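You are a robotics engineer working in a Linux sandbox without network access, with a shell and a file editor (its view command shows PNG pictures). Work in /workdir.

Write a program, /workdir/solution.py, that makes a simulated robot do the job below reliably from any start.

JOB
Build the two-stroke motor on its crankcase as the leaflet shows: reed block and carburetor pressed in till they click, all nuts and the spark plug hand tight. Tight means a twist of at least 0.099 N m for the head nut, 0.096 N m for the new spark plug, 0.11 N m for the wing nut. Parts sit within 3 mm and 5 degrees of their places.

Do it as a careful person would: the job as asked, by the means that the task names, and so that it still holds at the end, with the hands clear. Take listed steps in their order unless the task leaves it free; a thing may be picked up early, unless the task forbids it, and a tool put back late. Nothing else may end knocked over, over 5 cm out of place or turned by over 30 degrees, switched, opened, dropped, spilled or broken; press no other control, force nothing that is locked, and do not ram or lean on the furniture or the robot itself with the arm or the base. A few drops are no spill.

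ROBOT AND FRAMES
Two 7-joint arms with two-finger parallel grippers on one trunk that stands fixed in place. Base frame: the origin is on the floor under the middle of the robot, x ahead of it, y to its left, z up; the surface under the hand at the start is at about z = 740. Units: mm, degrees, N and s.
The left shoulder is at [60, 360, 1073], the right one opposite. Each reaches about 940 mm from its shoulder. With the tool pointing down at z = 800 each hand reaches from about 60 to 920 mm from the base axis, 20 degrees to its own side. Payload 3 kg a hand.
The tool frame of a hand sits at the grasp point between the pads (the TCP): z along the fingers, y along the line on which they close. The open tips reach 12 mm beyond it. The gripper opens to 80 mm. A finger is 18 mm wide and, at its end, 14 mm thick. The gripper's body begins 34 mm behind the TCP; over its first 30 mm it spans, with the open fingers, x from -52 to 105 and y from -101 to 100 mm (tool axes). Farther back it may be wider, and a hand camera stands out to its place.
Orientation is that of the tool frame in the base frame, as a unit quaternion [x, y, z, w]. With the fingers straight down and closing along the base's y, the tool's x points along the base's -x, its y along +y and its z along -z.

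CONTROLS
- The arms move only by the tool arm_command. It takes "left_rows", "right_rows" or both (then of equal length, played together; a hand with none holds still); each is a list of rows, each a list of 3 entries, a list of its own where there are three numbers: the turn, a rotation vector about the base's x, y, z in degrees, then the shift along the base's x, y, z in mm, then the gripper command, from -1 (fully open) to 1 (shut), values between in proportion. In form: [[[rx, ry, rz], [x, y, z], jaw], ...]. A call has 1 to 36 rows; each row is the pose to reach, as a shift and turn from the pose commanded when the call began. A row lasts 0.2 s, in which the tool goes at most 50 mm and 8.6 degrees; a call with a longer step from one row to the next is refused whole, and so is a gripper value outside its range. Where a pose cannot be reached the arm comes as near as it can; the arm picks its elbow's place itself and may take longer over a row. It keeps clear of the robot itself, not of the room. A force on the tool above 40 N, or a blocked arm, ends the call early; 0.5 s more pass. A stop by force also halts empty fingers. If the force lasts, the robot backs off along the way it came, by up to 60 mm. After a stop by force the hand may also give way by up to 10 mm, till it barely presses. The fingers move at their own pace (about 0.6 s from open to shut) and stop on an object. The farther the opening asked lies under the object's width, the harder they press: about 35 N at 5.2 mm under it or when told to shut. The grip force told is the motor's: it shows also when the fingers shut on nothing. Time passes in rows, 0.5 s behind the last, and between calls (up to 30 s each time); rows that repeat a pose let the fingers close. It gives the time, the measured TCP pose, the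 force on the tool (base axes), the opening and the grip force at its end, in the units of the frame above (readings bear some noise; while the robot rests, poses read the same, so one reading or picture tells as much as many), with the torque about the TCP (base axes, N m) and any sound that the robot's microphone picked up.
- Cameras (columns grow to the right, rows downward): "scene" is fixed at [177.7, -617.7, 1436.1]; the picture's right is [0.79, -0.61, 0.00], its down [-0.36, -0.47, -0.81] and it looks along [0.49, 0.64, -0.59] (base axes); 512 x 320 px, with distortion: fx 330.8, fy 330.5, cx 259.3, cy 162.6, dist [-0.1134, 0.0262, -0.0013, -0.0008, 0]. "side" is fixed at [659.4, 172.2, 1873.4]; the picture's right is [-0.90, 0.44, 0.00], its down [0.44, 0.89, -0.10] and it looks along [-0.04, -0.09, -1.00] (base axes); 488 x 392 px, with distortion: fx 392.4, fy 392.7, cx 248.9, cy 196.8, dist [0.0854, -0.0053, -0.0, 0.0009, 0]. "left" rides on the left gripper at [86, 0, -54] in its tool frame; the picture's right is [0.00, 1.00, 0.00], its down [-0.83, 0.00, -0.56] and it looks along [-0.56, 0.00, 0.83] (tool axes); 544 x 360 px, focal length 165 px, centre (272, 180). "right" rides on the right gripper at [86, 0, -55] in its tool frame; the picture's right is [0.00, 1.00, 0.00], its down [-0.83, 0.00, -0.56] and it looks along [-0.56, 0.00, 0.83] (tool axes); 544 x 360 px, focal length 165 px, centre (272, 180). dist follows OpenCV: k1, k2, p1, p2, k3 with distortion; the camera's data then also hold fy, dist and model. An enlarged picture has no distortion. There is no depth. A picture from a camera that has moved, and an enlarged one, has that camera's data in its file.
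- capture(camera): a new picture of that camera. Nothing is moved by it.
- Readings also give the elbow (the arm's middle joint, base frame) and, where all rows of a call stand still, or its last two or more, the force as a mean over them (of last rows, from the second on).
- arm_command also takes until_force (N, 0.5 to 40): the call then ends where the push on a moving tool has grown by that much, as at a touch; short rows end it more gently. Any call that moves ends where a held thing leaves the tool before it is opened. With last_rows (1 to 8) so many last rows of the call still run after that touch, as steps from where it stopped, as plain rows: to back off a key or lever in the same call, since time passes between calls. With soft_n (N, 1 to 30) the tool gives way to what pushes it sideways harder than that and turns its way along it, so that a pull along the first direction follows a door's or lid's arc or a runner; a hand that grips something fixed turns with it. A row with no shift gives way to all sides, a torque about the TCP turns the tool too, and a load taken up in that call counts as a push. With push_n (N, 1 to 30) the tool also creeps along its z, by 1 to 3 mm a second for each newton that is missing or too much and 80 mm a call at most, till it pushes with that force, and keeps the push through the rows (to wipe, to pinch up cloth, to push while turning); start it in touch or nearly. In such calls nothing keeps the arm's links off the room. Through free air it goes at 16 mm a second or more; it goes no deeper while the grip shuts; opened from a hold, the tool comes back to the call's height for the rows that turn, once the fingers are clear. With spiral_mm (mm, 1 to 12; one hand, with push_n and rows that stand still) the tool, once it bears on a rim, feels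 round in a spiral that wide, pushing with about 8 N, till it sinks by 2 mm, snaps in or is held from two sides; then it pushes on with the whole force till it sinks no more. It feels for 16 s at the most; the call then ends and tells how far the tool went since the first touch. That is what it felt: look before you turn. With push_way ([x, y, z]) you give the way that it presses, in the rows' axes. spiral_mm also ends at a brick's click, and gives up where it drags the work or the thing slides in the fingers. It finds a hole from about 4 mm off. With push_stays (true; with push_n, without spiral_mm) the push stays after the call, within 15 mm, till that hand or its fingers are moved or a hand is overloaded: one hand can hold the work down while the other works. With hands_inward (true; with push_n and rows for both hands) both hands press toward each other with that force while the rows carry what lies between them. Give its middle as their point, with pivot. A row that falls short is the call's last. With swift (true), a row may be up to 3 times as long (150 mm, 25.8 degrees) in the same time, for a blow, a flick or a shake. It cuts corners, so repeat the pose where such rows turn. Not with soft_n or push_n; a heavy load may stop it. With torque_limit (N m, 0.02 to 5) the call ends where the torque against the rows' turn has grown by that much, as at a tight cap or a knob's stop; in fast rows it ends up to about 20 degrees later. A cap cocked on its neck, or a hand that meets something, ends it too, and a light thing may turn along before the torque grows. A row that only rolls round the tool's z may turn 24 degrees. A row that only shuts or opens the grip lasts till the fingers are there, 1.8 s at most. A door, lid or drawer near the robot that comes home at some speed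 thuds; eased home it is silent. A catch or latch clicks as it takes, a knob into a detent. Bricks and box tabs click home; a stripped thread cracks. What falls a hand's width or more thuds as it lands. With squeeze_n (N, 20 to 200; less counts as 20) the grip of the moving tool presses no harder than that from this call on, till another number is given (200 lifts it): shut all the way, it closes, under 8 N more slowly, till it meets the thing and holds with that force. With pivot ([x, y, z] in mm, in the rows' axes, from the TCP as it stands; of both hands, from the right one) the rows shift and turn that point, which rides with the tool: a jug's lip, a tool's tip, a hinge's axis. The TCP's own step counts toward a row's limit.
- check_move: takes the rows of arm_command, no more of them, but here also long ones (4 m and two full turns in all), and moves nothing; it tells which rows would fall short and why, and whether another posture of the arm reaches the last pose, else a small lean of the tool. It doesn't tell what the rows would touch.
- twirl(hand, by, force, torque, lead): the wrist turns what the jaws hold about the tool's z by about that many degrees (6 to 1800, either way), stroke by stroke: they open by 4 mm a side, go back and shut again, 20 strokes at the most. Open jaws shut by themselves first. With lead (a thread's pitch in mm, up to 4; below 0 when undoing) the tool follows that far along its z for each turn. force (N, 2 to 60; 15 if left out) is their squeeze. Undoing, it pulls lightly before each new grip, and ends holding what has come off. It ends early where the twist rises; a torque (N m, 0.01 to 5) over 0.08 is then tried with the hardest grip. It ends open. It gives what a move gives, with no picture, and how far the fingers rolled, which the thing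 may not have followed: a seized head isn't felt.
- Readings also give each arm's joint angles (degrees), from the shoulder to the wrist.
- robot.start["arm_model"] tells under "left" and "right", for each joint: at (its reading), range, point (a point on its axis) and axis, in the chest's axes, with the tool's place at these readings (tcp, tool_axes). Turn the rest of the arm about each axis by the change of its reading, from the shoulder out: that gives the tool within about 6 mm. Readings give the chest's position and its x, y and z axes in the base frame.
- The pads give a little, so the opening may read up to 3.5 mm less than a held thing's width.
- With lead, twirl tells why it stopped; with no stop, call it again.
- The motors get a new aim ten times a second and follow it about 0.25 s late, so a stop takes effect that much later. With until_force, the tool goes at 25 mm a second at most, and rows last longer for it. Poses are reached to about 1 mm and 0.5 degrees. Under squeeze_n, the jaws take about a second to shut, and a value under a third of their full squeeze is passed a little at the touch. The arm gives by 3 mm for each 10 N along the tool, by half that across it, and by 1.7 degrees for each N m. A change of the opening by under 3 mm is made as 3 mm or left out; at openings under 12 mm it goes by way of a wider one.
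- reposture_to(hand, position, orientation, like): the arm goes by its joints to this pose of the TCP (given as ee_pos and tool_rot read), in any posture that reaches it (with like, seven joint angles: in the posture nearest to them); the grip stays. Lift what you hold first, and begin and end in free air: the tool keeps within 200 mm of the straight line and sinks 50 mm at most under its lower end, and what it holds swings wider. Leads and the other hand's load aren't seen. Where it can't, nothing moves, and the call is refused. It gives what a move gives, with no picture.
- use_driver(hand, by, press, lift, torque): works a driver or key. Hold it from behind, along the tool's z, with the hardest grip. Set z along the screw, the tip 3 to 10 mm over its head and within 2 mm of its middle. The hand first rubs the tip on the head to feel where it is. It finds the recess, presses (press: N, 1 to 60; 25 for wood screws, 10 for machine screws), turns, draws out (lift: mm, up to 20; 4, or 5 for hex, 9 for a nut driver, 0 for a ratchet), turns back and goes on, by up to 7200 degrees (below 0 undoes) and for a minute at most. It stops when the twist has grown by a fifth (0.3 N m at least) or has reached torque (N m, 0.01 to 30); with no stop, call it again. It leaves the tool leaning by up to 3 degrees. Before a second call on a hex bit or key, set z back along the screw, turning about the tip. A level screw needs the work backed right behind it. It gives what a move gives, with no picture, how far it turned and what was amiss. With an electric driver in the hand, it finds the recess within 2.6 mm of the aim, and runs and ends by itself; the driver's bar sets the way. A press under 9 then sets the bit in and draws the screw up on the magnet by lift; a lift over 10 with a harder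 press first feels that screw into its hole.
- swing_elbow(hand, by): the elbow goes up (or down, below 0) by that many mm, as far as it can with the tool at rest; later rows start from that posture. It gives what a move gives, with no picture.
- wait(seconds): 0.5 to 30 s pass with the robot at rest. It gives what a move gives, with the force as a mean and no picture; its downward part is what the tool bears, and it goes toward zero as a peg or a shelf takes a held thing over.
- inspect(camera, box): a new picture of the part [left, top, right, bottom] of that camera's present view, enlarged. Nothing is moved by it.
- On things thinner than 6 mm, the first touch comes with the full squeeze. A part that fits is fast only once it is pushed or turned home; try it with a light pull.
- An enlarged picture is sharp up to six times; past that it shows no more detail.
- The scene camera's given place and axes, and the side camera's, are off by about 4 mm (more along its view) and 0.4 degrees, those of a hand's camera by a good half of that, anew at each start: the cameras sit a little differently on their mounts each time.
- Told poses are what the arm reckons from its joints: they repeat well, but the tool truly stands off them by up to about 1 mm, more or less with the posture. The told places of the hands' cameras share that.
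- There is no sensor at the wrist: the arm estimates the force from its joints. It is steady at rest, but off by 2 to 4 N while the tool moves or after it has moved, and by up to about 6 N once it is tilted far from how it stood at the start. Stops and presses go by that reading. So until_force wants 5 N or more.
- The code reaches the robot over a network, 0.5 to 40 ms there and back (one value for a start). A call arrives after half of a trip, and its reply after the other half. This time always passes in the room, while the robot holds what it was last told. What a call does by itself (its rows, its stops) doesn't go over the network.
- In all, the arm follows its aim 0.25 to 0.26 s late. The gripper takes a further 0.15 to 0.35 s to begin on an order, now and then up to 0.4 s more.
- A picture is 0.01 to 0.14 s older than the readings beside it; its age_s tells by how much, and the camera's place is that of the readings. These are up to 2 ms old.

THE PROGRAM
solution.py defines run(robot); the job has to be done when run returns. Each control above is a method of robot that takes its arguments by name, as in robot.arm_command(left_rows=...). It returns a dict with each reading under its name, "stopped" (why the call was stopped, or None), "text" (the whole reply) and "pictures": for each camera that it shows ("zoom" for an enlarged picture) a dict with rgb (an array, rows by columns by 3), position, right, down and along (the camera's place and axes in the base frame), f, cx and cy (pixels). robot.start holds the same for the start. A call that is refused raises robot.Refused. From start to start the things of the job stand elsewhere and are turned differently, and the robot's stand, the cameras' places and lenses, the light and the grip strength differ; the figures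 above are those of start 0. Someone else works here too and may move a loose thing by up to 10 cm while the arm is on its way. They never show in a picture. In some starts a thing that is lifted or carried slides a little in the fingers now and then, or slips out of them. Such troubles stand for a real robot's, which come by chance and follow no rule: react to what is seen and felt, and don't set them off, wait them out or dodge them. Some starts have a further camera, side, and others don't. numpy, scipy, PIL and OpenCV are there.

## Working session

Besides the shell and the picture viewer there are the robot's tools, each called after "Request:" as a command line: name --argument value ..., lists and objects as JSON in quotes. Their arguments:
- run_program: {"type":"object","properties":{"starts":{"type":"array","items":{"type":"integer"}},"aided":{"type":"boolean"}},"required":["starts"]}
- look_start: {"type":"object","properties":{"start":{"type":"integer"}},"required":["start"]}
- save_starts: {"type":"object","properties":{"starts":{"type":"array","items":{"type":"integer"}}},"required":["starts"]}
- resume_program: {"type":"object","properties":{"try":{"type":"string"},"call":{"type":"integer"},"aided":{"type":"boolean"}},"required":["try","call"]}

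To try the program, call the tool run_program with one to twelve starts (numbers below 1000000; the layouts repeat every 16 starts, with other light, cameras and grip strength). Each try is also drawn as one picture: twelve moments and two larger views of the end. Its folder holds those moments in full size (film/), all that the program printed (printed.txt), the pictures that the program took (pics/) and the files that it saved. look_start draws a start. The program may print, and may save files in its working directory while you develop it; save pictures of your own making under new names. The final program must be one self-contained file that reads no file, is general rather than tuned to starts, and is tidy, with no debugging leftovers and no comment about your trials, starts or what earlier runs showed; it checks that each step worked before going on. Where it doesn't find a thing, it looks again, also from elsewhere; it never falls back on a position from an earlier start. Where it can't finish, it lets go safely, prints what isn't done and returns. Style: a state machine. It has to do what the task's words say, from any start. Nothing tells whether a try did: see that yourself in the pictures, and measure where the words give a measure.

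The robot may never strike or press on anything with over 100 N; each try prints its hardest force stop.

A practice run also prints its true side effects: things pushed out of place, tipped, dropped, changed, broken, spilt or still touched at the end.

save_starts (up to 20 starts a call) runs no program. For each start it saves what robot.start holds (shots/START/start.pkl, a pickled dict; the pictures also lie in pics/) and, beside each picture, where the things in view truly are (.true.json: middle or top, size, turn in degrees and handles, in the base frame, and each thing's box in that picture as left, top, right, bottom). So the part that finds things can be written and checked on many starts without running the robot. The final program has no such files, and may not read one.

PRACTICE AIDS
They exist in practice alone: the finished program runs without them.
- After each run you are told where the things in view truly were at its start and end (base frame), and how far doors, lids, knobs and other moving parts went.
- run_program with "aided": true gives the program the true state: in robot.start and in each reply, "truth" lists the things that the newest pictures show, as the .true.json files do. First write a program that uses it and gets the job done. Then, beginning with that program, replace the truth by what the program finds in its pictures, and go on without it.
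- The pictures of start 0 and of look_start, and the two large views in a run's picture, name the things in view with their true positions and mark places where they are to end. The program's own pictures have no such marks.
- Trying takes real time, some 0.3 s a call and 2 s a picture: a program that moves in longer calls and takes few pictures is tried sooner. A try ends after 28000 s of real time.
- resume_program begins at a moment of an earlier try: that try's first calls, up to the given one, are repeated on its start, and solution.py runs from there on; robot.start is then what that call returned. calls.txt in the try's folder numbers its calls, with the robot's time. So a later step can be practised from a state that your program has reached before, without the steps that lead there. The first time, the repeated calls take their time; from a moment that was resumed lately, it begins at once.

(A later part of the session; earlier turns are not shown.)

Request:
run_program --starts '[0,3,5,9]' --aided true

```text
start 0: the program ran to its end; ended at 1181 s after 361 calls; force stops 0; side effects: none; picture: runs/015_start0/film.png
truly, at the start (base frame, mm): base gasket middle [676.0, 365.0, 761.0], turned -98.0 degrees; finned cylinder middle [785.0, 240.0, 766.0], turned -101.0 degrees; head gasket middle [659.0, 246.0, 761.0], turned -98.0 degrees; cylinder head middle [776.0, 393.0, 754.0], turned -99.0 degrees; head washer middle [607.0, 390.0, 760.0], turned -98.0 degrees; head washer middle [599.0, 340.0, 760.0], turned -98.0 degrees; head washer middle [592.0, 291.0, 760.0], turned -98.0 degrees; head washer middle [585.0, 241.0, 760.0], turned -98.0 degrees; filter dish middle [754.0, -153.0, 745.0], turned -104.0 degrees;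 pleated filter middle [804.0, -238.0, 754.0], turned -108.0 degrees; filter cover middle [721.0, -350.0, 745.0], turned -101.0 degrees; head nut middle [603.0, -137.0, 746.0], turned -53.0 degrees; head nut middle [674.0, -187.0, 746.0], turned -42.0 degrees; head nut middle [648.0, -97.0, 746.0], turned -31.0 degrees; head nut middle [614.0, -288.0, 746.0], turned -33.0 degrees; new spark plug middle [929.0, -164.0, 789.0], turned -106.0 degrees
truly, at the end (base frame, mm): base gasket middle [735.0, 80.0, 821.0], turned -90.0 degrees; finned cylinder middle [735.0, 88.0, 848.0], turned -90.0 degrees; head gasket middle [735.0, 80.0, 874.0], turned -90.0 degrees; cylinder head middle [736.0, 80.0, 889.0], turned -90.0 degrees; head washer middle [755.0, 107.0, 901.0], turned 6.0 degrees; head washer middle [715.0, 53.0, 901.0], turned 22.0 degrees; head washer middle [755.0, 54.0, 901.0], turned -39.0 degrees; filter dish middle [754.0, -153.0, 745.0], turned -104.0 degrees; pleated filter middle [804.0, -238.0, 754.0], turned -108.0 degrees; filter cover middle [721.0, -350.0, 745.0], turned -101.0 degrees; head nut middle [755.0, 53.0, 909.0], turned -38.0 degrees; head nut middle [755.0, 107.0, 909.0], turned -2.0 degrees; head nut middle [715.0, 107.0, 909.0], turned 33.0 degrees; head nut middle [715.0, 53.0, 909.0], turned -90.0 degrees; new spark plug middle [744.0, 76.0, 908.0], turned -113.0 degrees; reed block middle [910.0, -227.0, 766.0], turned -106.0 degrees
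[361] Not done: the jaws are shut, and hold nothing

start 3: the program ran to its end; ended at 274 s after 139 calls; force stops 0; side effects: none; picture: runs/015_start3/film.png
truly, at the start (base frame, mm): base gasket middle [692.0, 394.0, 761.0], turned -88.0 degrees; finned cylinder middle [800.0, 249.0, 766.0], turned -72.0 degrees; head gasket middle [696.0, 274.0, 761.0], turned -88.0 degrees; cylinder head middle [802.0, 382.0, 754.0], turned -129.0 degrees; head washer middle [620.0, 407.0, 760.0], turned -88.0 degrees; head washer middle [622.0, 357.0, 760.0], turned -88.0 degrees; head washer middle [623.0, 307.0, 760.0], turned -88.0 degrees; head washer middle [625.0, 257.0, 760.0], turned -88.0 degrees; filter dish middle [739.0, -141.0, 745.0], turned -73.0 degrees; pleated filter middle [740.0, -252.0, 754.0], turned -102.0 degrees; filter cover middle [719.0, -332.0, 745.0], turned -85.0 degrees; head nut middle [563.0, -111.0, 746.0], turned -100.0 degrees; head nut middle [578.0, -179.0, 746.0], turned -60.0 degrees; head nut middle [667.0, -229.0, 746.0], turned -50.0 degrees; head nut middle [602.0, -251.0, 746.0], turned -34.0 degrees; new spark plug middle [885.0, -161.0, 789.0], turned -98.0 degrees
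truly, at the end (base frame, mm): base gasket middle [735.0, 80.0, 821.0], turned -90.0 degrees; finned cylinder middle [735.0, 88.0, 848.0], turned -90.0 degrees; head gasket middle [736.0, 81.0, 874.0], turned -90.0 degrees; cylinder head middle [806.0, 388.0, 754.0], turned -138.0 degrees; head washer middle [620.0, 407.0, 760.0], turned -88.0 degrees; head washer middle [622.0, 357.0, 760.0], turned -88.0 degrees; head washer middle [623.0, 307.0, 760.0], turned -88.0 degrees; head washer middle [625.0, 257.0, 760.0], turned -88.0 degrees; filter dish middle [739.0, -141.0, 745.0], turned -73.0 degrees; pleated filter middle [740.0, -252.0, 754.0], turned -102.0 degrees; filter cover middle [719.0, -332.0, 745.0], turned -85.0 degrees; head nut middle [563.0, -111.0, 746.0], turned -100.0 degrees; head nut middle [578.0, -179.0, 746.0], turned -60.0 degrees; head nut middle [667.0, -229.0, 746.0], turned -50.0 degrees; head nut middle [602.0, -251.0, 746.0], turned -34.0 degrees; new spark plug middle [885.0, -161.0, 789.0], turned -98.0 degrees
[69] cylinder: not where it was
[139] Not done: it slipped out

start 5: the program ran to its end; ended at 413 s after 231 calls; force stops 0; side effects: none; picture: runs/015_start5/film.png
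truly, at the start (base frame, mm): base gasket middle [688.0, 171.0, 761.0], turned -92.0 degrees; finned cylinder middle [815.0, 56.0, 766.0], turned -112.0 degrees; head gasket middle [685.0, 51.0, 761.0], turned -92.0 degrees; cylinder head middle [851.0, 176.0, 754.0], turned -89.0 degrees; head washer middle [617.0, 188.0, 760.0], turned -92.0 degrees; head washer middle [615.0, 138.0, 760.0], turned -92.0 degrees; head washer middle [614.0, 88.0, 760.0], turned -92.0 degrees; head washer middle [612.0, 38.0, 760.0], turned -92.0 degrees; filter dish middle [851.0, -267.0, 745.0], turned -105.0 degrees; pleated filter middle [748.0, -466.0, 754.0], turned -60.0 degrees; filter cover middle [754.0, -549.0, 745.0], turned -103.0 degrees; head nut middle [757.0, -374.0, 746.0], turned -72.0 degrees; head nut middle [683.0, -313.0, 746.0], turned -63.0 degrees; head nut middle [643.0, -368.0, 746.0], turned -38.0 degrees; head nut middle [612.0, -501.0, 746.0], turned -35.0 degrees; new spark plug middle [856.0, -392.0, 789.0], turned -65.0 degrees
truly, at the end (base frame, mm): base gasket middle [735.0, -120.0, 821.0], turned -90.0 degrees; finned cylinder middle [735.0, -112.0, 848.0], turned -90.0 degrees; head gasket middle [735.0, -120.0, 874.0], turned -90.0 degrees; cylinder head middle [735.0, -120.0, 889.0], turned -90.0 degrees; head washer middle [715.0, -146.0, 901.0], turned -166.0 degrees; head washer middle [755.0, -147.0, 901.0], turned 164.0 degrees; head washer middle [715.0, -93.0, 901.0], turned 163.0 degrees; head washer middle [755.0, -93.0, 901.0], turned -167.0 degrees; filter dish middle [851.0, -267.0, 745.0], turned -105.0 degrees; pleated filter middle [748.0, -466.0, 754.0], turned -60.0 degrees; filter cover middle [754.0, -549.0,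 745.0], turned -103.0 degrees; head nut middle [757.0, -374.0, 746.0], turned -72.0 degrees; head nut middle [683.0, -313.0, 746.0], turned -63.0 degrees; head nut middle [643.0, -368.0, 746.0], turned -38.0 degrees; head nut middle [612.0, -501.0, 746.0], turned -35.0 degrees; new spark plug middle [856.0, -392.0, 789.0], turned -65.0 degrees
[231] Not done: out of reach

start 9: the program ran to its end; ended at 353 s after 220 calls; force stops 0; side effects: none; picture: runs/015_start9/film.png
truly, at the start (base frame, mm): base gasket middle [713.0, 374.0, 761.0], turned -95.0 degrees; finned cylinder middle [829.0, 232.0, 766.0], turned -103.0 degrees; head gasket middle [703.0, 254.0, 761.0], turned -95.0 degrees; cylinder head middle [819.0, 400.0, 754.0], turned -106.0 degrees; head washer middle [642.0, 395.0, 760.0], turned -95.0 degrees; filter dish middle [751.0, -133.0, 745.0], turned -104.0 degrees; pleated filter middle [791.0, -213.0, 754.0], turned -89.0 degrees; filter cover middle [778.0, -375.0, 745.0], turned -108.0 degrees; head nut middle [574.0, -88.0, 746.0], turned -113.0 degrees; head nut middle [613.0, -68.0, 746.0], turned -50.0 degrees; head nut middle [583.0, -207.0, 746.0], turned -42.0 degrees; head nut middle [632.0, -186.0, 746.0], turned -34.0 degrees; new spark plug middle [878.0, -142.0, 789.0], turned -92.0 degrees; reed block middle [876.0, -208.0, 766.0], turned -92.0 degrees; small carburetor middle [872.0, -294.0, 804.0], turned -92.0 degrees; wing nut middle [553.0, -334.0, 749.0], turned -82.0 degrees
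truly, at the end (base frame, mm): base gasket middle [735.0, 80.0, 821.0], turned -90.0 degrees; finned cylinder middle [735.0, 88.0, 848.0], turned -90.0 degrees; head gasket middle [735.0, 80.0, 874.0], turned -90.0 degrees; cylinder head middle [736.0, 79.0, 889.0], turned 90.0 degrees; head washer middle [715.0, 53.0, 901.0], turned 10.0 degrees; head washer middle [755.0, 53.0, 901.0], turned -35.0 degrees; filter dish middle [751.0, -133.0, 745.0], turned -104.0 degrees; pleated filter middle [791.0, -213.0, 754.0], turned -89.0 degrees; filter cover middle [778.0, -375.0, 745.0], turned -108.0 degrees; head nut middle [574.0, -88.0, 746.0], turned -113.0 degrees; head nut middle [613.0, -68.0, 746.0], turned -50.0 degrees; head nut middle [583.0, -207.0, 746.0], turned -42.0 degrees; head nut middle [632.0, -186.0, 746.0], turned -34.0 degrees; new spark plug middle [878.0, -142.0, 789.0], turned -92.0 degrees; reed block middle [876.0, -208.0, 766.0], turned -92.0 degrees; small carburetor middle [872.0, -294.0, 804.0], turned -92.0 degrees
[220] Not done: out of reach
```

```bash
cd /workdir; ls; ls dev; wc -l dev/p*.py dev/x_dev.py; ls runs | tail -20
```

```text
dev
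pics
runs
shots
solution.py
start0
base0.py
build.py
e1.py
ed.py
lay0.pkl
lay1.pkl
lay10.pkl
lay11.pkl
lay12.pkl
lay13.pkl
lay14.pkl
lay15.pkl
lay2.pkl
lay3.pkl
lay4.pkl
lay5.pkl
lay6.pkl
lay7.pkl
lay8.pkl
lay9.pkl
lg.sh
lib.py
lib2.py
lib3.py
m1.py
m2.py
m3.py
m4.py
m5.py
m6.py
m7.py
measure.py
mklay.py
mont.py
p1_geo.py
p2_view.py
p3_shapes.py
p3b_parts.py
p4_hand.py
p5_plan.py
p5b_find.py
p6_job.py
pic.py
t1.py
t10.py
t11.py
t12.py
t13.py
t14.py
t15.py
t2.py
t3.py
t4.py
t5.py
t6.py
t7.py
t8.py
t9.py
x_dev.py
x_survey.py
  182 dev/p1_geo.py
  259 dev/p2_view.py
  111 dev/p3_shapes.py
  102 dev/p3b_parts.py
  168 dev/p4_hand.py
  112 dev/p5_plan.py
   44 dev/p5b_find.py
  423 dev/p6_job.py
   19 dev/pic.py
  111 dev/x_dev.py
 1531 total
008_start5
008_start6
008_start7
008_start8
009_start3
010_start0
010_start2
010_start4
010_start6
011_start6
012_start0
012_start4
012_start7
012_start9
013_start7
014_start7
015_start0
015_start3
015_start5
015_start9
```

```bash
cd /workdir; cat dev/p1_geo.py dev/p2_view.py
```

```text
import functools
import itertools
import math
from dataclasses import dataclass

import cv2
import numpy as np
from scipy.spatial.transform import Rotation

UP = np.array([0.0, 0.0, 1.0])


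# ---------------------------------------------------------------- frames

def frame(shift=(0, 0, 0), yaw=0.0, pitch=0.0, roll=0.0):
    """A 4 x 4 pose from a place and turns (degrees) about z, then the new y, then the new x."""
    pose = np.eye(4)
    pose[:3, :3] = Rotation.from_euler("ZYX", [yaw, pitch, roll], degrees=True).as_matrix()
    pose[:3, 3] = shift
    return pose


def inverse(pose):
    out = np.eye(4)
    out[:3, :3] = pose[:3, :3].T
    out[:3, 3] = -pose[:3, :3].T @ pose[:3, 3]
    return out


def apply(pose, points):
    return np.asarray(points, float) @ pose[:3, :3].T + pose[:3, 3]


def shifted(pose, by):
    out = pose.copy()
    out[:3, 3] += by
    return out


def nudged(pose, step):
    """The pose shifted by step[:3] and turned in place by the rotation vector step[3:] (radians)."""
    out = shifted(pose, step[:3])
    out[:3, :3] = Rotation.from_rotvec(step[3:]).as_matrix() @ pose[:3, :3]
    return out


def turn_between(start, end):
    """The rotation vector (degrees, outer axes) that turns one pose into the other."""
    return Rotation.from_matrix(end[:3, :3] @ start[:3, :3].T).as_rotvec(degrees=True)


def yaw_of(pose):
    return math.degrees(math.atan2(pose[1, 0], pose[0, 0]))


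def tilt_of(pose):
    return math.degrees(math.acos(min(1.0, max(-1.0, pose[2, 2]))))


def wrapped(angle, period=360.0):
    return (angle + period / 2) % period - period / 2


def norm(vector):
    return float(np.linalg.norm(vector))


def unit(vectors):
    return vectors / np.maximum(np.linalg.norm(vectors, axis=-1, keepdims=True), 1e-9)


# ---------------------------------------------------------------- shapes

class Solid:
    """An upright prism whose outline is a rectangle with round corners; a disc is all corner."""

    def __init__(self, half_x, half_y, corner, low, high, at=(0, 0), pose=None):
        self.half = np.array([half_x, half_y, (high - low) / 2], float)
        self.corner = corner
        self.pose = frame((at[0], at[1], (low + high) / 2))
        if pose is not None:
            self.pose = pose @ self.pose

    def placed(self, pose, grown=0.0):
        x, y, z = self.half + grown
        return Solid(x, y, self.corner + grown, -z, z, pose=pose @ self.pose)

    def distance(self, points):
        """Signed distance of points from the surface."""
        local = np.abs(apply(inverse(self.pose), points)) - self.half
        flat = local[..., :2] + self.corner
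        across = np.linalg.norm(np.maximum(flat, 0), axis=-1) + np.minimum(flat.max(-1), 0) - self.corner
        both = np.stack([across, local[..., 2]], -1)
        return np.linalg.norm(np.maximum(both, 0), axis=-1) + np.minimum(both.max(-1), 0)

    def points(self, spacing):
        """Points all over the surface."""
        marks = [np.linspace(-half, half, math.ceil(2 * half / spacing) + 1) for half in self.half]
        faces = [np.meshgrid(*marks[:axis], marks[axis][[0, -1]], *marks[axis + 1:]) for axis in range(3)]
        local = np.vstack([np.stack(face, -1).reshape(-1, 3) for face in faces])
        core = np.clip(local[:, :2], self.corner - self.half[:2], self.half[:2] - self.corner)
        beyond = local[:, :2] - core
        local[:, :2] = core + unit(beyond) * np.minimum(np.linalg.norm(beyond, axis=1, keepdims=True), self.corner)
        return apply(self.pose, local)

    def hides(self, points, eye):
        """Which of the points lie behind this solid as seen from the eye."""
        to_local = inverse(self.pose)
        start = apply(to_local, points)
        way = apply(to_local, eye) - start
        way[np.abs(way) < 1e-9] = 1e-9
        ends = np.stack([(-self.half - start) / way, (self.half - start) / way])
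        enter, leave = np.maximum(ends.min(0).max(1), 0), np.minimum(ends.max(0).min(1), 1)
        hidden = np.zeros(len(start), bool)
        crossing = np.flatnonzero(enter < leave)
        if len(crossing):
            steps = enter[crossing, None] + (leave - enter)[crossing, None] * np.linspace(0.03, 0.97, 9)
            inside = start[crossing, None] + steps[..., None] * way[crossing, None]
            hidden[crossing] = self.distance(apply(self.pose, inside)).min(1) < -0.25
        return hidden


def disc(radius, low, high, at=(0, 0)):
    return Solid(radius, radius, radius, low, high, at)


def edge_rows(points, tangents, radius=0.0):
    """Edge samples as rows: place, tangent, the side it is seen from (zero for all) and a rod's signed radius."""
    count = len(points)
    return np.column_stack([points, unit(tangents), np.zeros((count, 3)), np.full(count, radius)])


def ring(radius, z, at=(0, 0), count=24):
    angles = np.linspace(0, 2 * np.pi, count, endpoint=False)
    cos, sin = np.cos(angles), np.sin(angles)
    return edge_rows(np.column_stack([at[0] + radius * cos, at[1] + radius * sin, np.full(count, z)]),
                     np.column_stack([-sin, cos, 0 * cos]))


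def line(start, end, count, radius=0.0):
    start, end = np.array(start, float), np.array(end, float)
    steps = (np.arange(count)[:, None] + 0.5) / count
    return edge_rows(start + steps * (end - start), np.tile(end - start, (count, 1)), radius)


def rod(radius, low, high, at=(0, 0), count=6):
    return np.vstack([line((*at, low), (*at, high), count, side * radius) for side in (-1, 1)])


def polygon(corners, z, trim, count):
    corners = np.column_stack([corners, np.full(len(corners), z)])
    return np.vstack([line(a + trim * unit(b - a), b - trim * unit(b - a), count)
                      for a, b in zip(corners, np.roll(corners, -1, axis=0))])


def rectangle(half_x, half_y, corner, z, at=(0, 0), count=12):
    return polygon(np.array([(1, 1), (-1, 1), (-1, -1), (1, -1)]) * (half_x, half_y) + at, z, corner, count)


def hexagon_corners(flats):
    angles = np.radians(30 + 60 * np.arange(6))
    return np.column_stack([np.cos(angles), np.sin(angles)]) * flats / math.sqrt(3)


def hexagon(flats, z, count=5):
    return polygon(hexagon_corners(flats), z, 0.06 * flats, count)


def near(edges, side=1):
    """Of a level outline, only the half that lies toward the eye."""
    out = edges.copy()
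    out[:, 6:9] = side * np.cross(edges[:, 3:6], UP)
    return out


def far(edges):
    return near(edges, -1)


def moved_edges(edges, pose):
    turn = pose[:3, :3].T
    return np.column_stack([apply(pose, edges[:, :3]), edges[:, 3:6] @ turn, edges[:, 6:9] @ turn, edges[:, 9]])


# ---------------------------------------------------------------- pictures

class View:
    """A hand camera's picture, its corrected pose and the edge fields that shapes are matched against."""

    def __init__(self, picture, correction, offset=0.0):
        axes = np.column_stack([picture["right"], picture["down"], picture["along"]])
        self.told = np.eye(4)
        self.told[:3, :3] = Rotation.from_matrix(axes).as_matrix()
        self.told[:3, 3] = np.asarray(picture["position"]) - offset
        self.pose = self.told @ correction
        self.focal = float(picture["f"])
        self.centre = np.array([picture["cx"], picture["cy"]], float) - 0.5
        self.rgb = np.asarray(picture["rgb"], np.float32)[..., :3]
        self.size = np.array(self.rgb.shape[1::-1])
        self.blockers = []
        mix = np.array([[0.3, 0.5, 0.2], [1.2, -1.2, 0.0], [0.6, 0.6, -1.2]], np.float32)
        self.tones = cv2.GaussianBlur(np.log(self.rgb + 25) @ mix.T, (0, 0), 0.8)
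        self.tones[..., 1:] = cv2.GaussianBlur(self.tones[..., 1:], (0, 0), 0.8)
        self.grain = float(np.median(np.linalg.norm(self.tones[:, 2:] - self.tones[:, :-2], axis=-1))) / 2 + 0.001
        self.fields = {}

    @property
    def eye(self):
        return self.pose[:3, 3]

    def project(self, points):
        local = apply(inverse(self.pose), points)
        return self.centre + self.focal * local[..., :2] / np.maximum(local[..., 2:], 1.0)

    def frames(self, points, border=4):
        pixels = self.project(points)
        return np.all((pixels > border) & (pixels < self.size - 1 - border), axis=-1)

    def unhidden(self, points, solids=()):
        seen = np.ones(len(points), bool)
        for solid in itertools.chain(solids, self.blockers):
            if seen.any():
                seen[seen] = ~solid.hides(points[seen], self.eye)
        return seen

    def facing(self, edges):
        return edges[np.sum(edges[:, 6:9] * (self.eye - edges[:, :3]), axis=1) >= 0]

    def seen(self, shape, pose, framed=True):
        """The shape's edge samples that this view can show, and their share of those that face it."""
        edges = self.facing(moved_edges(shape.edges, pose))
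        points = self.outline(edges)[0]
        keep = self.frames(points) if framed else np.ones(len(points), bool)
        keep[keep] = self.unhidden(points[keep], shape.placed(pose))
        return edges[keep], keep.mean()

    def outline(self, edges):
        """Where edge samples lie as seen from here: places, pixels and the edges' normals in the picture."""
        points, tangents, radius = edges[:, :3], edges[:, 3:6], edges[:, 9:]
        side = np.cross(tangents, points - self.eye)
        share = np.minimum(np.abs(radius) / np.maximum(np.linalg.norm(side, axis=1, keepdims=True), 1e-6), 0.9)
        toward = unit(np.cross(tangents, side))
        points = points + radius * np.sqrt(1 - share ** 2) * unit(side) + np.abs(radius) * share * toward
        pixels = self.project(points)
        along = unit(self.project(points + 0.1 * tangents) - pixels)
        return points, pixels, np.column_stack([-along[:, 1], along[:, 0]])

    def field(self, blur):
        """Per pixel, how clearly an edge runs there and which way, as a complex number of the doubled angle."""
        if blur not in self.fields:
            self.fields[blur] = edge_field(self.tones, blur)
        return self.fields[blur]

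    def colour(self, points):
        return sample(self.rgb, self.project(points)[None])[0]

    def nearest_edges(self, pixels, normals, reach):
        """For each sample the offset along its normal to the likeliest edge, and that edge's weight."""
        steps = np.arange(-2 * reach - 1.5, 2 * reach + 1.6, 0.5)
        along = np.column_stack([normals[:, 1], -normals[:, 0]])
        spots = pixels[:, None] + steps[None, :, None] * normals[:, None]
        profile = sum(sample(self.tones, spots + side * along[:, None]) for side in (-2, -1, 0, 1, 2)) / 5
        slope = np.linalg.norm(profile[:, 2:] - profile[:, :-2], axis=-1)
        before, middle, after = slope[:, :-2], slope[:, 1:-1], slope[:, 2:]
        peaks = np.where((middle >= before) & (middle > after), middle, 0)
        best = np.argmax(np.sqrt(peaks) * np.exp(-0.5 * (steps[2:-2] / reach) ** 2), axis=1)
        a, b, c, peak = (values[np.arange(len(best)), best] for values in (before, middle, after, peaks))
        offset = steps[2:-2][best] + 0.25 * np.clip((a - c) / np.minimum(a - 2 * b + c, -1e-9), -2, 2)
        return offset, peak ** 2 / (peak ** 2 + (2.5 * self.grain + 0.004) ** 2)


def sample(image, pixels):
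    pixels = np.clip(pixels, -1e4, 1e4).astype(np.float32)
    return cv2.remap(image, pixels[..., 0], pixels[..., 1], cv2.INTER_LINEAR, borderMode=cv2.BORDER_REPLICATE)


def edge_field(tones, blur):
    smooth = cv2.GaussianBlur(tones, (0, 0), 0.6 * blur)
    dx = cv2.Sobel(smooth, cv2.CV_32F, 1, 0, scale=0.125)
    dy = cv2.Sobel(smooth, cv2.CV_32F, 0, 1, scale=0.125)
    parts = np.stack([(dx * dx - dy * dy).sum(-1), (2 * dx * dy).sum(-1), (dx * dx + dy * dy).sum(-1)], -1)
    parts = cv2.GaussianBlur(parts, (0, 0), 0.6 * blur)
    floor = 6 * float(np.percentile(parts[..., 2], 35)) + (0.012 / blur) ** 2
    around = cv2.GaussianBlur(parts[..., 2], (0, 0), 2.5 * blur)
    return parts[..., :2] / (parts[..., 2:] + 0.35 * around[..., None] + floor)


def doubled(normals):
    return np.stack([normals[..., 0] ** 2 - normals[..., 1] ** 2, 2 * normals[..., 0] * normals[..., 1]], -1)


# ---------------------------------------------------------------- matching shapes to pictures

def match(view, shape, pose, shifts, blur):
    """How well the picture bears out the shape's edges at the pose moved by each of the shifts (up to 1)."""
    edges, share = view.seen(shape, pose, framed=False)
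    scores = np.zeros(len(shifts))
    if len(edges) < 8:
        return scores
    points, _, normals = view.outline(edges)
    local = apply(inverse(view.pose), points).astype(np.float32)
    moves = (shifts @ view.pose[:3, :3]).astype(np.float32)
    wanted, field = doubled(normals).astype(np.float32), view.field(blur)

    def total(chosen, samples):
        x, y, z = (moves[chosen, None, axis] + local[None, samples, axis] for axis in range(3))
        scale = np.float32(view.focal) / np.maximum(z, 1)
        found = cv2.remap(field, x * scale + np.float32(view.centre[0]), y * scale + np.float32(view.centre[1]),
                          cv2.INTER_LINEAR)
        return found.reshape(len(found), -1) @ wanted[samples].ravel()

    chosen = np.arange(len(shifts))
    if len(shifts) > 400:
        chosen = np.argsort(-total(chosen, slice(0, None, max(1, len(edges) // 22))))[:200]
    scores[chosen] = total(chosen, slice(None)) / len(edges)
    return scores * min(1.0, share / shape.usual_share)


def blur_for(view, place, step):
    pixels = step * view.focal / max(apply(inverse(view.pose), place)[2], 30.0)
    return min((1.2, 1.7, 2.4, 3.4, 4.8, 6.8), key=lambda blur: abs(math.log(blur / (0.7 * pixels))))


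def grid(step, *spans):
    """Shifts at a spacing of `step` within the spans (low, high) along x, y and z."""
    marks = [np.arange(math.ceil(low / step), math.floor(high / step) + 1) * step for low, high in spans]
    return np.stack(np.meshgrid(*marks), -1).reshape(-1, 3).astype(float)


def square(step, half):
    return grid(step, (-half, half), (-half, half), (0, 0))


def turned(pose, yaw):
    return nudged(pose, np.array([0, 0, 0, 0, 0, math.radians(yaw)]))


def yaw_steps(shape, step, span=360.0):
    count = math.ceil(min(span, shape.period) / math.degrees(1.3 * step / shape.radius))
    return (np.arange(count) - count // 2) * min(span, shape.period) / count if shape.period else [0.0]


def peaks(view, shape, pose, half, step, span=360.0, count=1):
    """The best matching poses within a square about the pose, as (score, pose)."""
    shifts, yaws = square(step, half), yaw_steps(shape, step, span)
    blur = blur_for(view, pose[:3, 3], step)
    scores = np.array([match(view, shape, turned(pose, yaw), shifts, blur) for yaw in yaws])
    best, found = scores.max(0), []
    for _ in range(count):
        index = int(np.argmax(best))
        found.append((best[index], shifted(turned(pose, yaws[np.argmax(scores[:, index])]), shifts[index])))
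        best = np.where(np.linalg.norm(shifts - shifts[index], axis=1) < max(0.5 * shape.radius, 6), -1, best)
    return found


def edge_equations(view, shape, pose, reach):
    """Linear equations that tie small changes of the shape's pose and of the camera's to the edges found."""
    edges, _ = view.seen(shape, pose)
    if len(edges) < 6:
        return np.zeros((0, 12)), np.zeros(0), np.zeros(0)
    points, pixels, normals = view.outline(edges)
    offsets, weights = view.nearest_edges(pixels, normals, reach)
    local = apply(inverse(view.pose), points)
    by_local = np.column_stack([normals, -np.sum(normals * local[:, :2], axis=1) / local[:, 2]])
    by_local *= view.focal / local[:, 2:]
    by_outer = by_local @ view.pose[:3, :3].T
    rows = np.hstack([by_outer, np.cross(points - pose[:3, 3], by_outer), -by_local, -np.cross(local, by_local)])
    return rows, offsets, weights


def solve_robustly(rows, offsets, weights, stiffness, slack, scale):
    """Least squares that plays stray edges down, with springs that pull the unknowns toward `slack`."""
    step = np.zeros(len(slack))
    for _ in range(6):
        trust = weights / (1 + ((offsets - rows @ step) / scale) ** 2)
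        weighted = rows.T * trust
        step = np.linalg.solve(weighted @ rows + np.diag(stiffness), weighted @ offsets + stiffness * slack)
    return step


def springs(spread):
    return 1 / np.r_[spread[:3], np.radians(spread[3:])] ** 2


def pose_error(pose, goal):
    return np.r_[goal[:3, 3] - pose[:3, 3], np.radians(turn_between(pose, goal))]


def fit(views, shape, pose, spread, reaches=(5, 4, 3, 2, 1.5), expected=None, axes=np.eye(4)):
    """The pose at which the shape's edges lie on the pictures'; spread tells how far each of the six
    coordinates (mm, degrees, along the given axes) may stray from the expected pose."""
    expected = pose if expected is None else expected
    basis = np.kron(np.eye(2), axes[:3, :3])
    for reach in reaches:
        rows, offsets, weights = map(np.concatenate, zip(*(edge_equations(view, shape, pose, reach) for view in views)))
        slack = pose_error(pose, expected) @ basis
        step = solve_robustly(rows[:, :6] @ basis, offsets, weights, springs(spread), slack, max(reach / 2.5, 0.6))
        pose = nudged(pose, basis @ step)
    return pose


def clarity(view, shape, pose):
    """How well one view bears out a fitted pose, up to 1; None where it shows too little of the shape."""
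    edges, share = view.seen(shape, pose)
    if share < 0.6 * shape.usual_share or len(edges) < 12:
        return None
    _, pixels, normals = view.outline(edges)
    return float(np.mean(np.sum(sample(view.field(1.2), pixels[None])[0] * doubled(normals), axis=1)))


def track(view, shape, poses, shifts, step, spread, axes):
    """The shape's pose near the first of the poses, searched for at each of them moved by each of the shifts
    (along the axes), and how clearly the view shows it there."""
    shifts = shifts @ axes[:3, :3].T
    blur = blur_for(view, poses[0][:3, 3], step)
    scores = np.array([match(view, shape, pose, shifts, blur) - 0.003 * norm(turn_between(poses[0], pose)) for pose in poses])
    scores -= 0.004 * np.linalg.norm(shifts, axis=1)
    found = [fit([view], shape, shifted(poses[index], shifts[np.argmax(scores[index])]), spread,
                 (2.5 * blur, 1.5 * blur, 4, 3, 2), poses[0], axes) for index in np.argsort(-scores.max(1))[:3]]
    return max(((pose, clarity(view, shape, pose) or 0.0) for pose in found), key=lambda seen: seen[1])


def calibrate(views, shape, pose):
    """The camera's offset on its mount and the shape's pose that make views from all round agree."""
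    correction, strays = np.eye(4), np.zeros((len(views), 3))
    stiffness = np.r_[springs(np.array([50, 50, 50, 0.05, 0.05, 20])), 4 * springs(np.array([2.5] * 3 + [0.25] * 3)),
                      np.full(strays.size, 4 / 0.15 ** 2)]
    for reach in (10, 8, 6, 4, 3, 2, 1.5, 1.5):
        blocks = []
        for index, view in enumerate(views):
            rows, offsets, weights = edge_equations(view, shape, pose, reach)
            own = np.zeros((len(rows), strays.size))
            own[:, 3 * index:3 * index + 3] = -rows[:, :3]
            blocks.append((np.hstack([rows, own]), offsets, weights))
        slack = np.r_[np.zeros(3), np.cross(pose[:3, 2], UP), pose_error(correction, np.eye(4)), -strays.ravel()]
        step = solve_robustly(*map(np.concatenate, zip(*blocks)), stiffness, slack, max(reach / 2.5, 0.6))
        pose, correction = nudged(pose, step[:6]), correction @ nudged(np.eye(4), step[6:12])
        strays += step[12:].reshape(-1, 3)
        for view, stray in zip(views, strays):
            view.pose = shifted(view.told @ correction, stray)
    return correction, pose
```

```bash
cd /workdir; cat dev/p3_shapes.py dev/p3b_parts.py
```

```text
# ---------------------------------------------------------------- the things on the bench

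class Shape:
    """A thing's edges and solids about its own origin, which lies on its axis in the face it sits on."""

    def __init__(self, edges, solids, period, step, usual_share=0.7):
        self.edges, self.solids = np.vstack(edges), solids
        self.period, self.step, self.usual_share = period, step, usual_share
        self.radius = float(np.linalg.norm(self.edges[:, :2], axis=1).max())

    def placed(self, pose, grown=0.0):
        return [solid.placed(pose, grown) for solid in self.solids]

    def hull(self):
        return np.vstack([solid.points(12) for solid in self.solids])


STUDS = [(x, y) for x in (-27.0, 27.0) for y in (-20.0, 20.0)]
STUD_TOP = 92.0
DECK_HEIGHT = 80.0
PORT = (102.0, 0.0)
RACK_HEIGHT = 26.0


def through_hole(radius, height, at=(0, 0), count=14):
    return np.vstack([near(ring(radius, height, at, count)), far(ring(radius, 0, at, count))])


def wing_edges():
    angles = np.radians(np.linspace(-30, 130, 6))
    cos, sin, flat = np.cos(angles), np.sin(angles), np.zeros(6)
    rim = edge_rows(np.column_stack([6.73 * cos, flat, 4.89 * sin]), np.column_stack([-6.73 * sin, flat, 4.89 * cos]))
    return np.vstack([moved_edges(rim, frame(yaw=yaw) @ frame((10.4, face, 11.75), pitch=-63))
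                      for yaw in (0, 180) for face in (-1.12, 1.12)])


def upright_corners(flats, low, high, count=4):
    return np.vstack([line((*corner, low), (*corner, high), count) for corner in hexagon_corners(flats)])


def leaflet_shape():
    lean = frame((0, 0, 4), roll=-30)
    corners = apply(lean, [(-210, 0, 0), (210, 0, 0), (210, 0, 300), (-210, 0, 300)])
    return Shape([line(a, b, count) for a, b, count in zip(corners, np.roll(corners, -1, 0), (40, 20, 10, 20))],
                 [Solid(211, 4, 0, -3, 300, (0, 4), lean)], 360, 5.0, 0.5)


CRANKCASE = Shape(
    [rectangle(88, 33, 14, 0, (42, 0), 16), rectangle(14.3, 11.3, 1, 0, PORT, 7), rectangle(115, 62, 3, -76, (40, 0), 16),
     far(ring(15.5, 33.3)), *(rod(2.68, 4, 76, stud, 9) for stud in STUDS), *(rod(2.95, 80, 90, stud, 4) for stud in STUDS),
     *(far(ring(2.1, STUD_TOP, stud, 8)) for stud in STUDS)],
    [Solid(88, 33, 13, -76, 0, (42, 0)), Solid(115, 62, 0, -80, -76, (40, 0)), disc(17.7, 0, 31),
     Solid(32, 12, 0, -70, -8, (0, 45)), Solid(32, 15, 0, -70, -8, (0, -48)),
     *(disc(2.65, 0, STUD_TOP, stud) for stud in STUDS)], 360, 4.0, 0.6)
LEAFLET = leaflet_shape()
BOARD = Shape(
    [far(rectangle(120, 70, 3, 9.5, count=16)), near(rectangle(120, 70, 3, 0, count=16)),
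     *(line((-104, y, 18), (104, y, 18), 12) for y in (-47.6, -40.4))],
    [Solid(120, 70, 0, 0, 10), Solid(105, 3.7, 0, 10, 18, (0, -44)), *(Solid(30, 21, 0, 10, 20, (x, 28.5)) for x in (-60, 60))],
    360, 4.0)
RACK = Shape(
    [rectangle(105, 30, 3, 25.5, count=14), near(rectangle(105, 30, 3, 0, count=14))],
    [Solid(105, 30, 0, 0, RACK_HEIGHT)], 180, 4.0)
GASKET = Shape(
    [far(rectangle(39, 29, 7, 1.5)), near(rectangle(39, 29, 7, 0)), through_hole(18.1, 1.5, count=36),
     *(through_hole(3.33, 1.5, stud, 12) for stud in STUDS)],
    [Solid(39, 29, 6, 0.7, 0.8)], 180, 2.5)
CYLINDER = Shape(
    [rectangle(39, 29, 7, 52), ring(18, 52, count=30), *(ring(3.1, 52, stud, 10) for stud in STUDS),
     near(rectangle(39, 28.7, 7, 0, count=8)), line((-52, -20, 32), (-52, 20, 32), 8), line((-55, -20, 32), (-55, 20, 32), 8)],
    [Solid(39, 29, 6, 0, 52), Solid(8, 20, 0, 8, 32, (-47, 0))], 360, 2.5)
HEAD = Shape(
    [*(ring(3.15, 24, stud, 12) for stud in STUDS), *(far(ring(7.5, 24, stud, 18)) for stud in STUDS),
     ring(5.1, 27, count=16), far(ring(10.3, 26)), near(rectangle(39, 29, 7, 0, count=8))],
    [Solid(39, 29, 6, 0, 24), disc(10, 24, 27)], 180, 1.6)
WASHER = Shape(
    [far(ring(7.12, 3.72)), near(ring(7.12, 0.25)), near(ring(3.96, 4, count=16)), far(ring(3.2, 3.26, count=16))],
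    [disc(7.0, 0, 3.7)], 0, 1.1)
NUT = Shape(
    [hexagon(13, 12), ring(3.2, 12, count=18), near(hexagon(13, 0, 2)), upright_corners(13, 1, 11, 2)],
    [disc(6.9, 0, 12)], 60, 1.1)
PLUG = Shape(
    [hexagon(16, 21.6, 3), near(hexagon(16, 12.2, 3)), rod(7.75, 1, 11, count=4), near(ring(7.75, 0, count=18)),
     rod(5.45, 24, 34, count=5), rod(5.0, 37, 47, count=3), rod(3, 49, 54.5, count=4), far(ring(2.9, 55.5, count=10))],
    [disc(5, -10, 0), disc(7.7, 0, 12), disc(8.3, 12, 21.6), disc(5.3, 21.6, 47), disc(3, 47, 56)], 60, 1.5)
REED = Shape(
    [ring(15.4, 21, count=30), ring(10.3, 21), near(ring(15.5, 16.3)), near(ring(15.5, 11)),
     far(rectangle(21, 17.8, 5, 9, count=8)), near(rectangle(21, 17.8, 5, 0, count=8))],
    [Solid(14, 11, 0, -20, 0), Solid(21, 18, 4, 0, 9), disc(15.4, 9, 21)], 180, 1.8)
CARBURETOR = Shape(
    [rod(2.27, 46, 70, count=6), rod(2.4, 74, 83, count=3), ring(14, 42, count=28), ring(10, 42), ring(4.8, 42, count=12),
     rod(14, 2, 40), near(ring(14, 0)), ring(14.8, 29.7, (26, 0), 28), near(ring(14.8, 22.8, (26, 0))),
     near(ring(13.7, 6.9, (26, 0)))],
    [disc(10, -10, 0), disc(14, 0, 42), disc(2.3, 42, 85), disc(14.8, 22.8, 29.7, (26, 0)), disc(13.7, 6, 23, (26, 0)),
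     Solid(5, 2.5, 0, 23.5, 28.5, (45, 0)), Solid(3.5, 5, 0, 12, 35, (-17.5, 0))], 360, 2.0)
DISH = Shape(
    [far(ring(28, 10.7, count=48)), near(ring(27.9, 0, count=48)), near(ring(25, 10.7, count=24))],
    [disc(27.9, 0, 10.7)], 0, 2.0)
FILTER = Shape(
    [far(ring(23.5, 27.3, count=44)), ring(12.9, 27.3, count=28), near(ring(23.45, 0.3, count=44))],
    [disc(23.4, 0, 27.3)], 0, 2.0)
COVER = Shape(
    [far(ring(27.9, 8.8, count=48)), near(ring(27.9, 0, count=48)), near(ring(3.5, 9.7, count=14)), far(ring(2.9, 9.1, count=14))],
    [disc(27.9, 0, 9.2)], 0, 2.0)
WING_NUT = Shape(
    [far(ring(6.0, 8.9, count=30)), near(ring(5.8, 9, count=24)), near(ring(6.1, 0, count=14)),
     near(ring(3.4, 9, count=28)), far(ring(2.9, 8.5, count=28)), wing_edges()],
    [disc(5.7, 0, 8.2), *(Solid(4.5, 1.1, 0, 7, 15.5, (side * 10, 0)) for side in (-1, 1))], 180, 1.1, 0.6)


# ---------------------------------------------------------------- the parts and the leaflet's steps

@dataclass(frozen=True)
class Grip:
    """How the fingers may take a part: across what width, with their ends how high over the part's origin, from which
    sides, leaning how far about the closing line (pitch) and across it (rock), and where along the part's x."""
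    width: float
    tips: tuple
    angles: tuple
    pitch: int = 0
    rock: int = 0
    places: tuple = (0,)
    room: float = 8.0
    squeeze: float = 200.0

    @property
    def open_gap(self):
        return self.width + 2 * self.room


@dataclass(frozen=True)
class Tint:
    """Limits of a top face's colour: log of red over green, and of green over blue."""
    radius: float
    height: float
    red: tuple = (-0.25, 0.28)
    yellow: tuple = (-0.25, 0.28)


@dataclass(frozen=True, eq=False)
class Kind:
    """A kind of part. It lies `rest` above the bench, meets its guide `entry` above its seat and may be let go
    between the two heights of `release` above it."""
    name: str
    shape: Shape
    rest: float
    tint: Tint
    grips: tuple
    entry: float
    release: tuple
    finish: str = "drop"
    clear: float = 0.5


@dataclass(eq=False)
class Thing:
    kind: Kind
    pose: np.ndarray

    @property
    def solids(self):
        return self.kind.shape.placed(self.pose)


BY_SIDES, BY_ENDS = (0, 180), (90, 270)
BY_FLATS = tuple(range(30, 390, 60))
ALL_ROUND = tuple(range(0, 360, 15))
GASKET_GRIPS = (Grip(58, (-7.5,), BY_SIDES, pitch=25, places=(0, -10, 10), squeeze=20),)

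BASE_GASKET = Kind("base gasket", GASKET, 20, Tint(23, 1.5, (-1.5, -0.15), (-0.2, 0.8)), GASKET_GRIPS, STUD_TOP, (8, 66))
BARREL = Kind("cylinder", CYLINDER, 0, Tint(23, 52),
              (Grip(58, (29, 35, 41), BY_SIDES, pitch=30, rock=8, places=(0, -10, 10)),
               Grip(23.4, (33, 39), BY_ENDS, pitch=25, places=(27.3,), room=3)), 90.5, (0, 24))
HEAD_GASKET = Kind("head gasket", GASKET, 20, Tint(23, 1.5, (0.1, 1.0), (0.1, 1.0)), GASKET_GRIPS, 38.5, (9, 18))
CYLINDER_HEAD = Kind("cylinder head", HEAD, 0, Tint(7.5, 27),
                     (Grip(58, (4, 9, 13), BY_SIDES, pitch=30, rock=8),), 37, (0, 6), clear=0.45)
HEAD_WASHER = Kind("washer", WASHER, 18, Tint(5.3, 4, (-0.2, 0.6), (0.25, 1.4)),
                   (Grip(14.2, (-6.3,), ALL_ROUND, room=6),), 13, (7.3, 9.5))
HEAD_NUT = Kind("head nut", NUT, 0, Tint(5, 12), (Grip(13, (2,), BY_FLATS, room=6),), 9, (0, 0), "screw")
SPARK_PLUG = Kind("spark plug", PLUG, RACK_HEIGHT, Tint(1, 55),
                  (Grip(10.9, (24,), ALL_ROUND, pitch=50),), 10, (0, 0), "screw", 0.45)
REED_BLOCK = Kind("reed block", REED, RACK_HEIGHT, Tint(12.8, 21),
                  (Grip(30.8, (10.5,), ALL_ROUND, pitch=50, room=6),), 20, (0, 0), "press")
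CARB = Kind("carburetor", CARBURETOR, RACK_HEIGHT, Tint(12, 42),
            (Grip(4.6, (44,), ALL_ROUND, pitch=50),), 10, (0, 0), "press", 0.45)
FILTER_DISH = Kind("filter dish", DISH, 0, Tint(19, 3), (Grip(56, (2,), ALL_ROUND, pitch=25),), 43, (0, 0))
PLEATED_FILTER = Kind("pleated filter", FILTER, 0, Tint(18, 27.3, (0.3, 1.5), (0.2, 1.2)),
                      (Grip(47, (12,), ALL_ROUND, pitch=25, squeeze=20),), 40, (0, 0))
FILTER_COVER = Kind("filter cover", COVER, 0, Tint(18, 9.7, (0.3, 1.8), (-0.3, 0.3)),
                    (Grip(56, (2,), ALL_ROUND, pitch=25),), 12, (0, 0))
WING = Kind("wing nut", WING_NUT, 0, Tint(4.7, 9), (Grip(31, (5,), BY_ENDS, room=6),), 9, (0, 0), "screw", 0.38)

CROSSWISE = [STUDS[index] for index in (3, 0, 1, 2)]

# Each step: the part, its seat in the crankcase's frame, and the part that guides it where the crankcase doesn't.
STEPS = [
    (BASE_GASKET, (0, 0, 0), None),
    (BARREL, (0, 0, 1.5), None),
    (HEAD_GASKET, (0, 0, 53.5), None),
    (CYLINDER_HEAD, (0, 0, 55), None),
    *((HEAD_WASHER, (*stud, 79), None) for stud in CROSSWISE),
    *((HEAD_NUT, (*stud, 83), None) for stud in CROSSWISE),
    (SPARK_PLUG, (0, 0, 83), CYLINDER_HEAD),
    (REED_BLOCK, (*PORT, 0), None),
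    (CARB, (*PORT, 21), REED_BLOCK),
    (FILTER_DISH, (*PORT, 63), CARB),
    (PLEATED_FILTER, (*PORT, 66), CARB),
    (FILTER_COVER, (*PORT, 88), CARB),
    (WING, (*PORT, 97), CARB),
]
```

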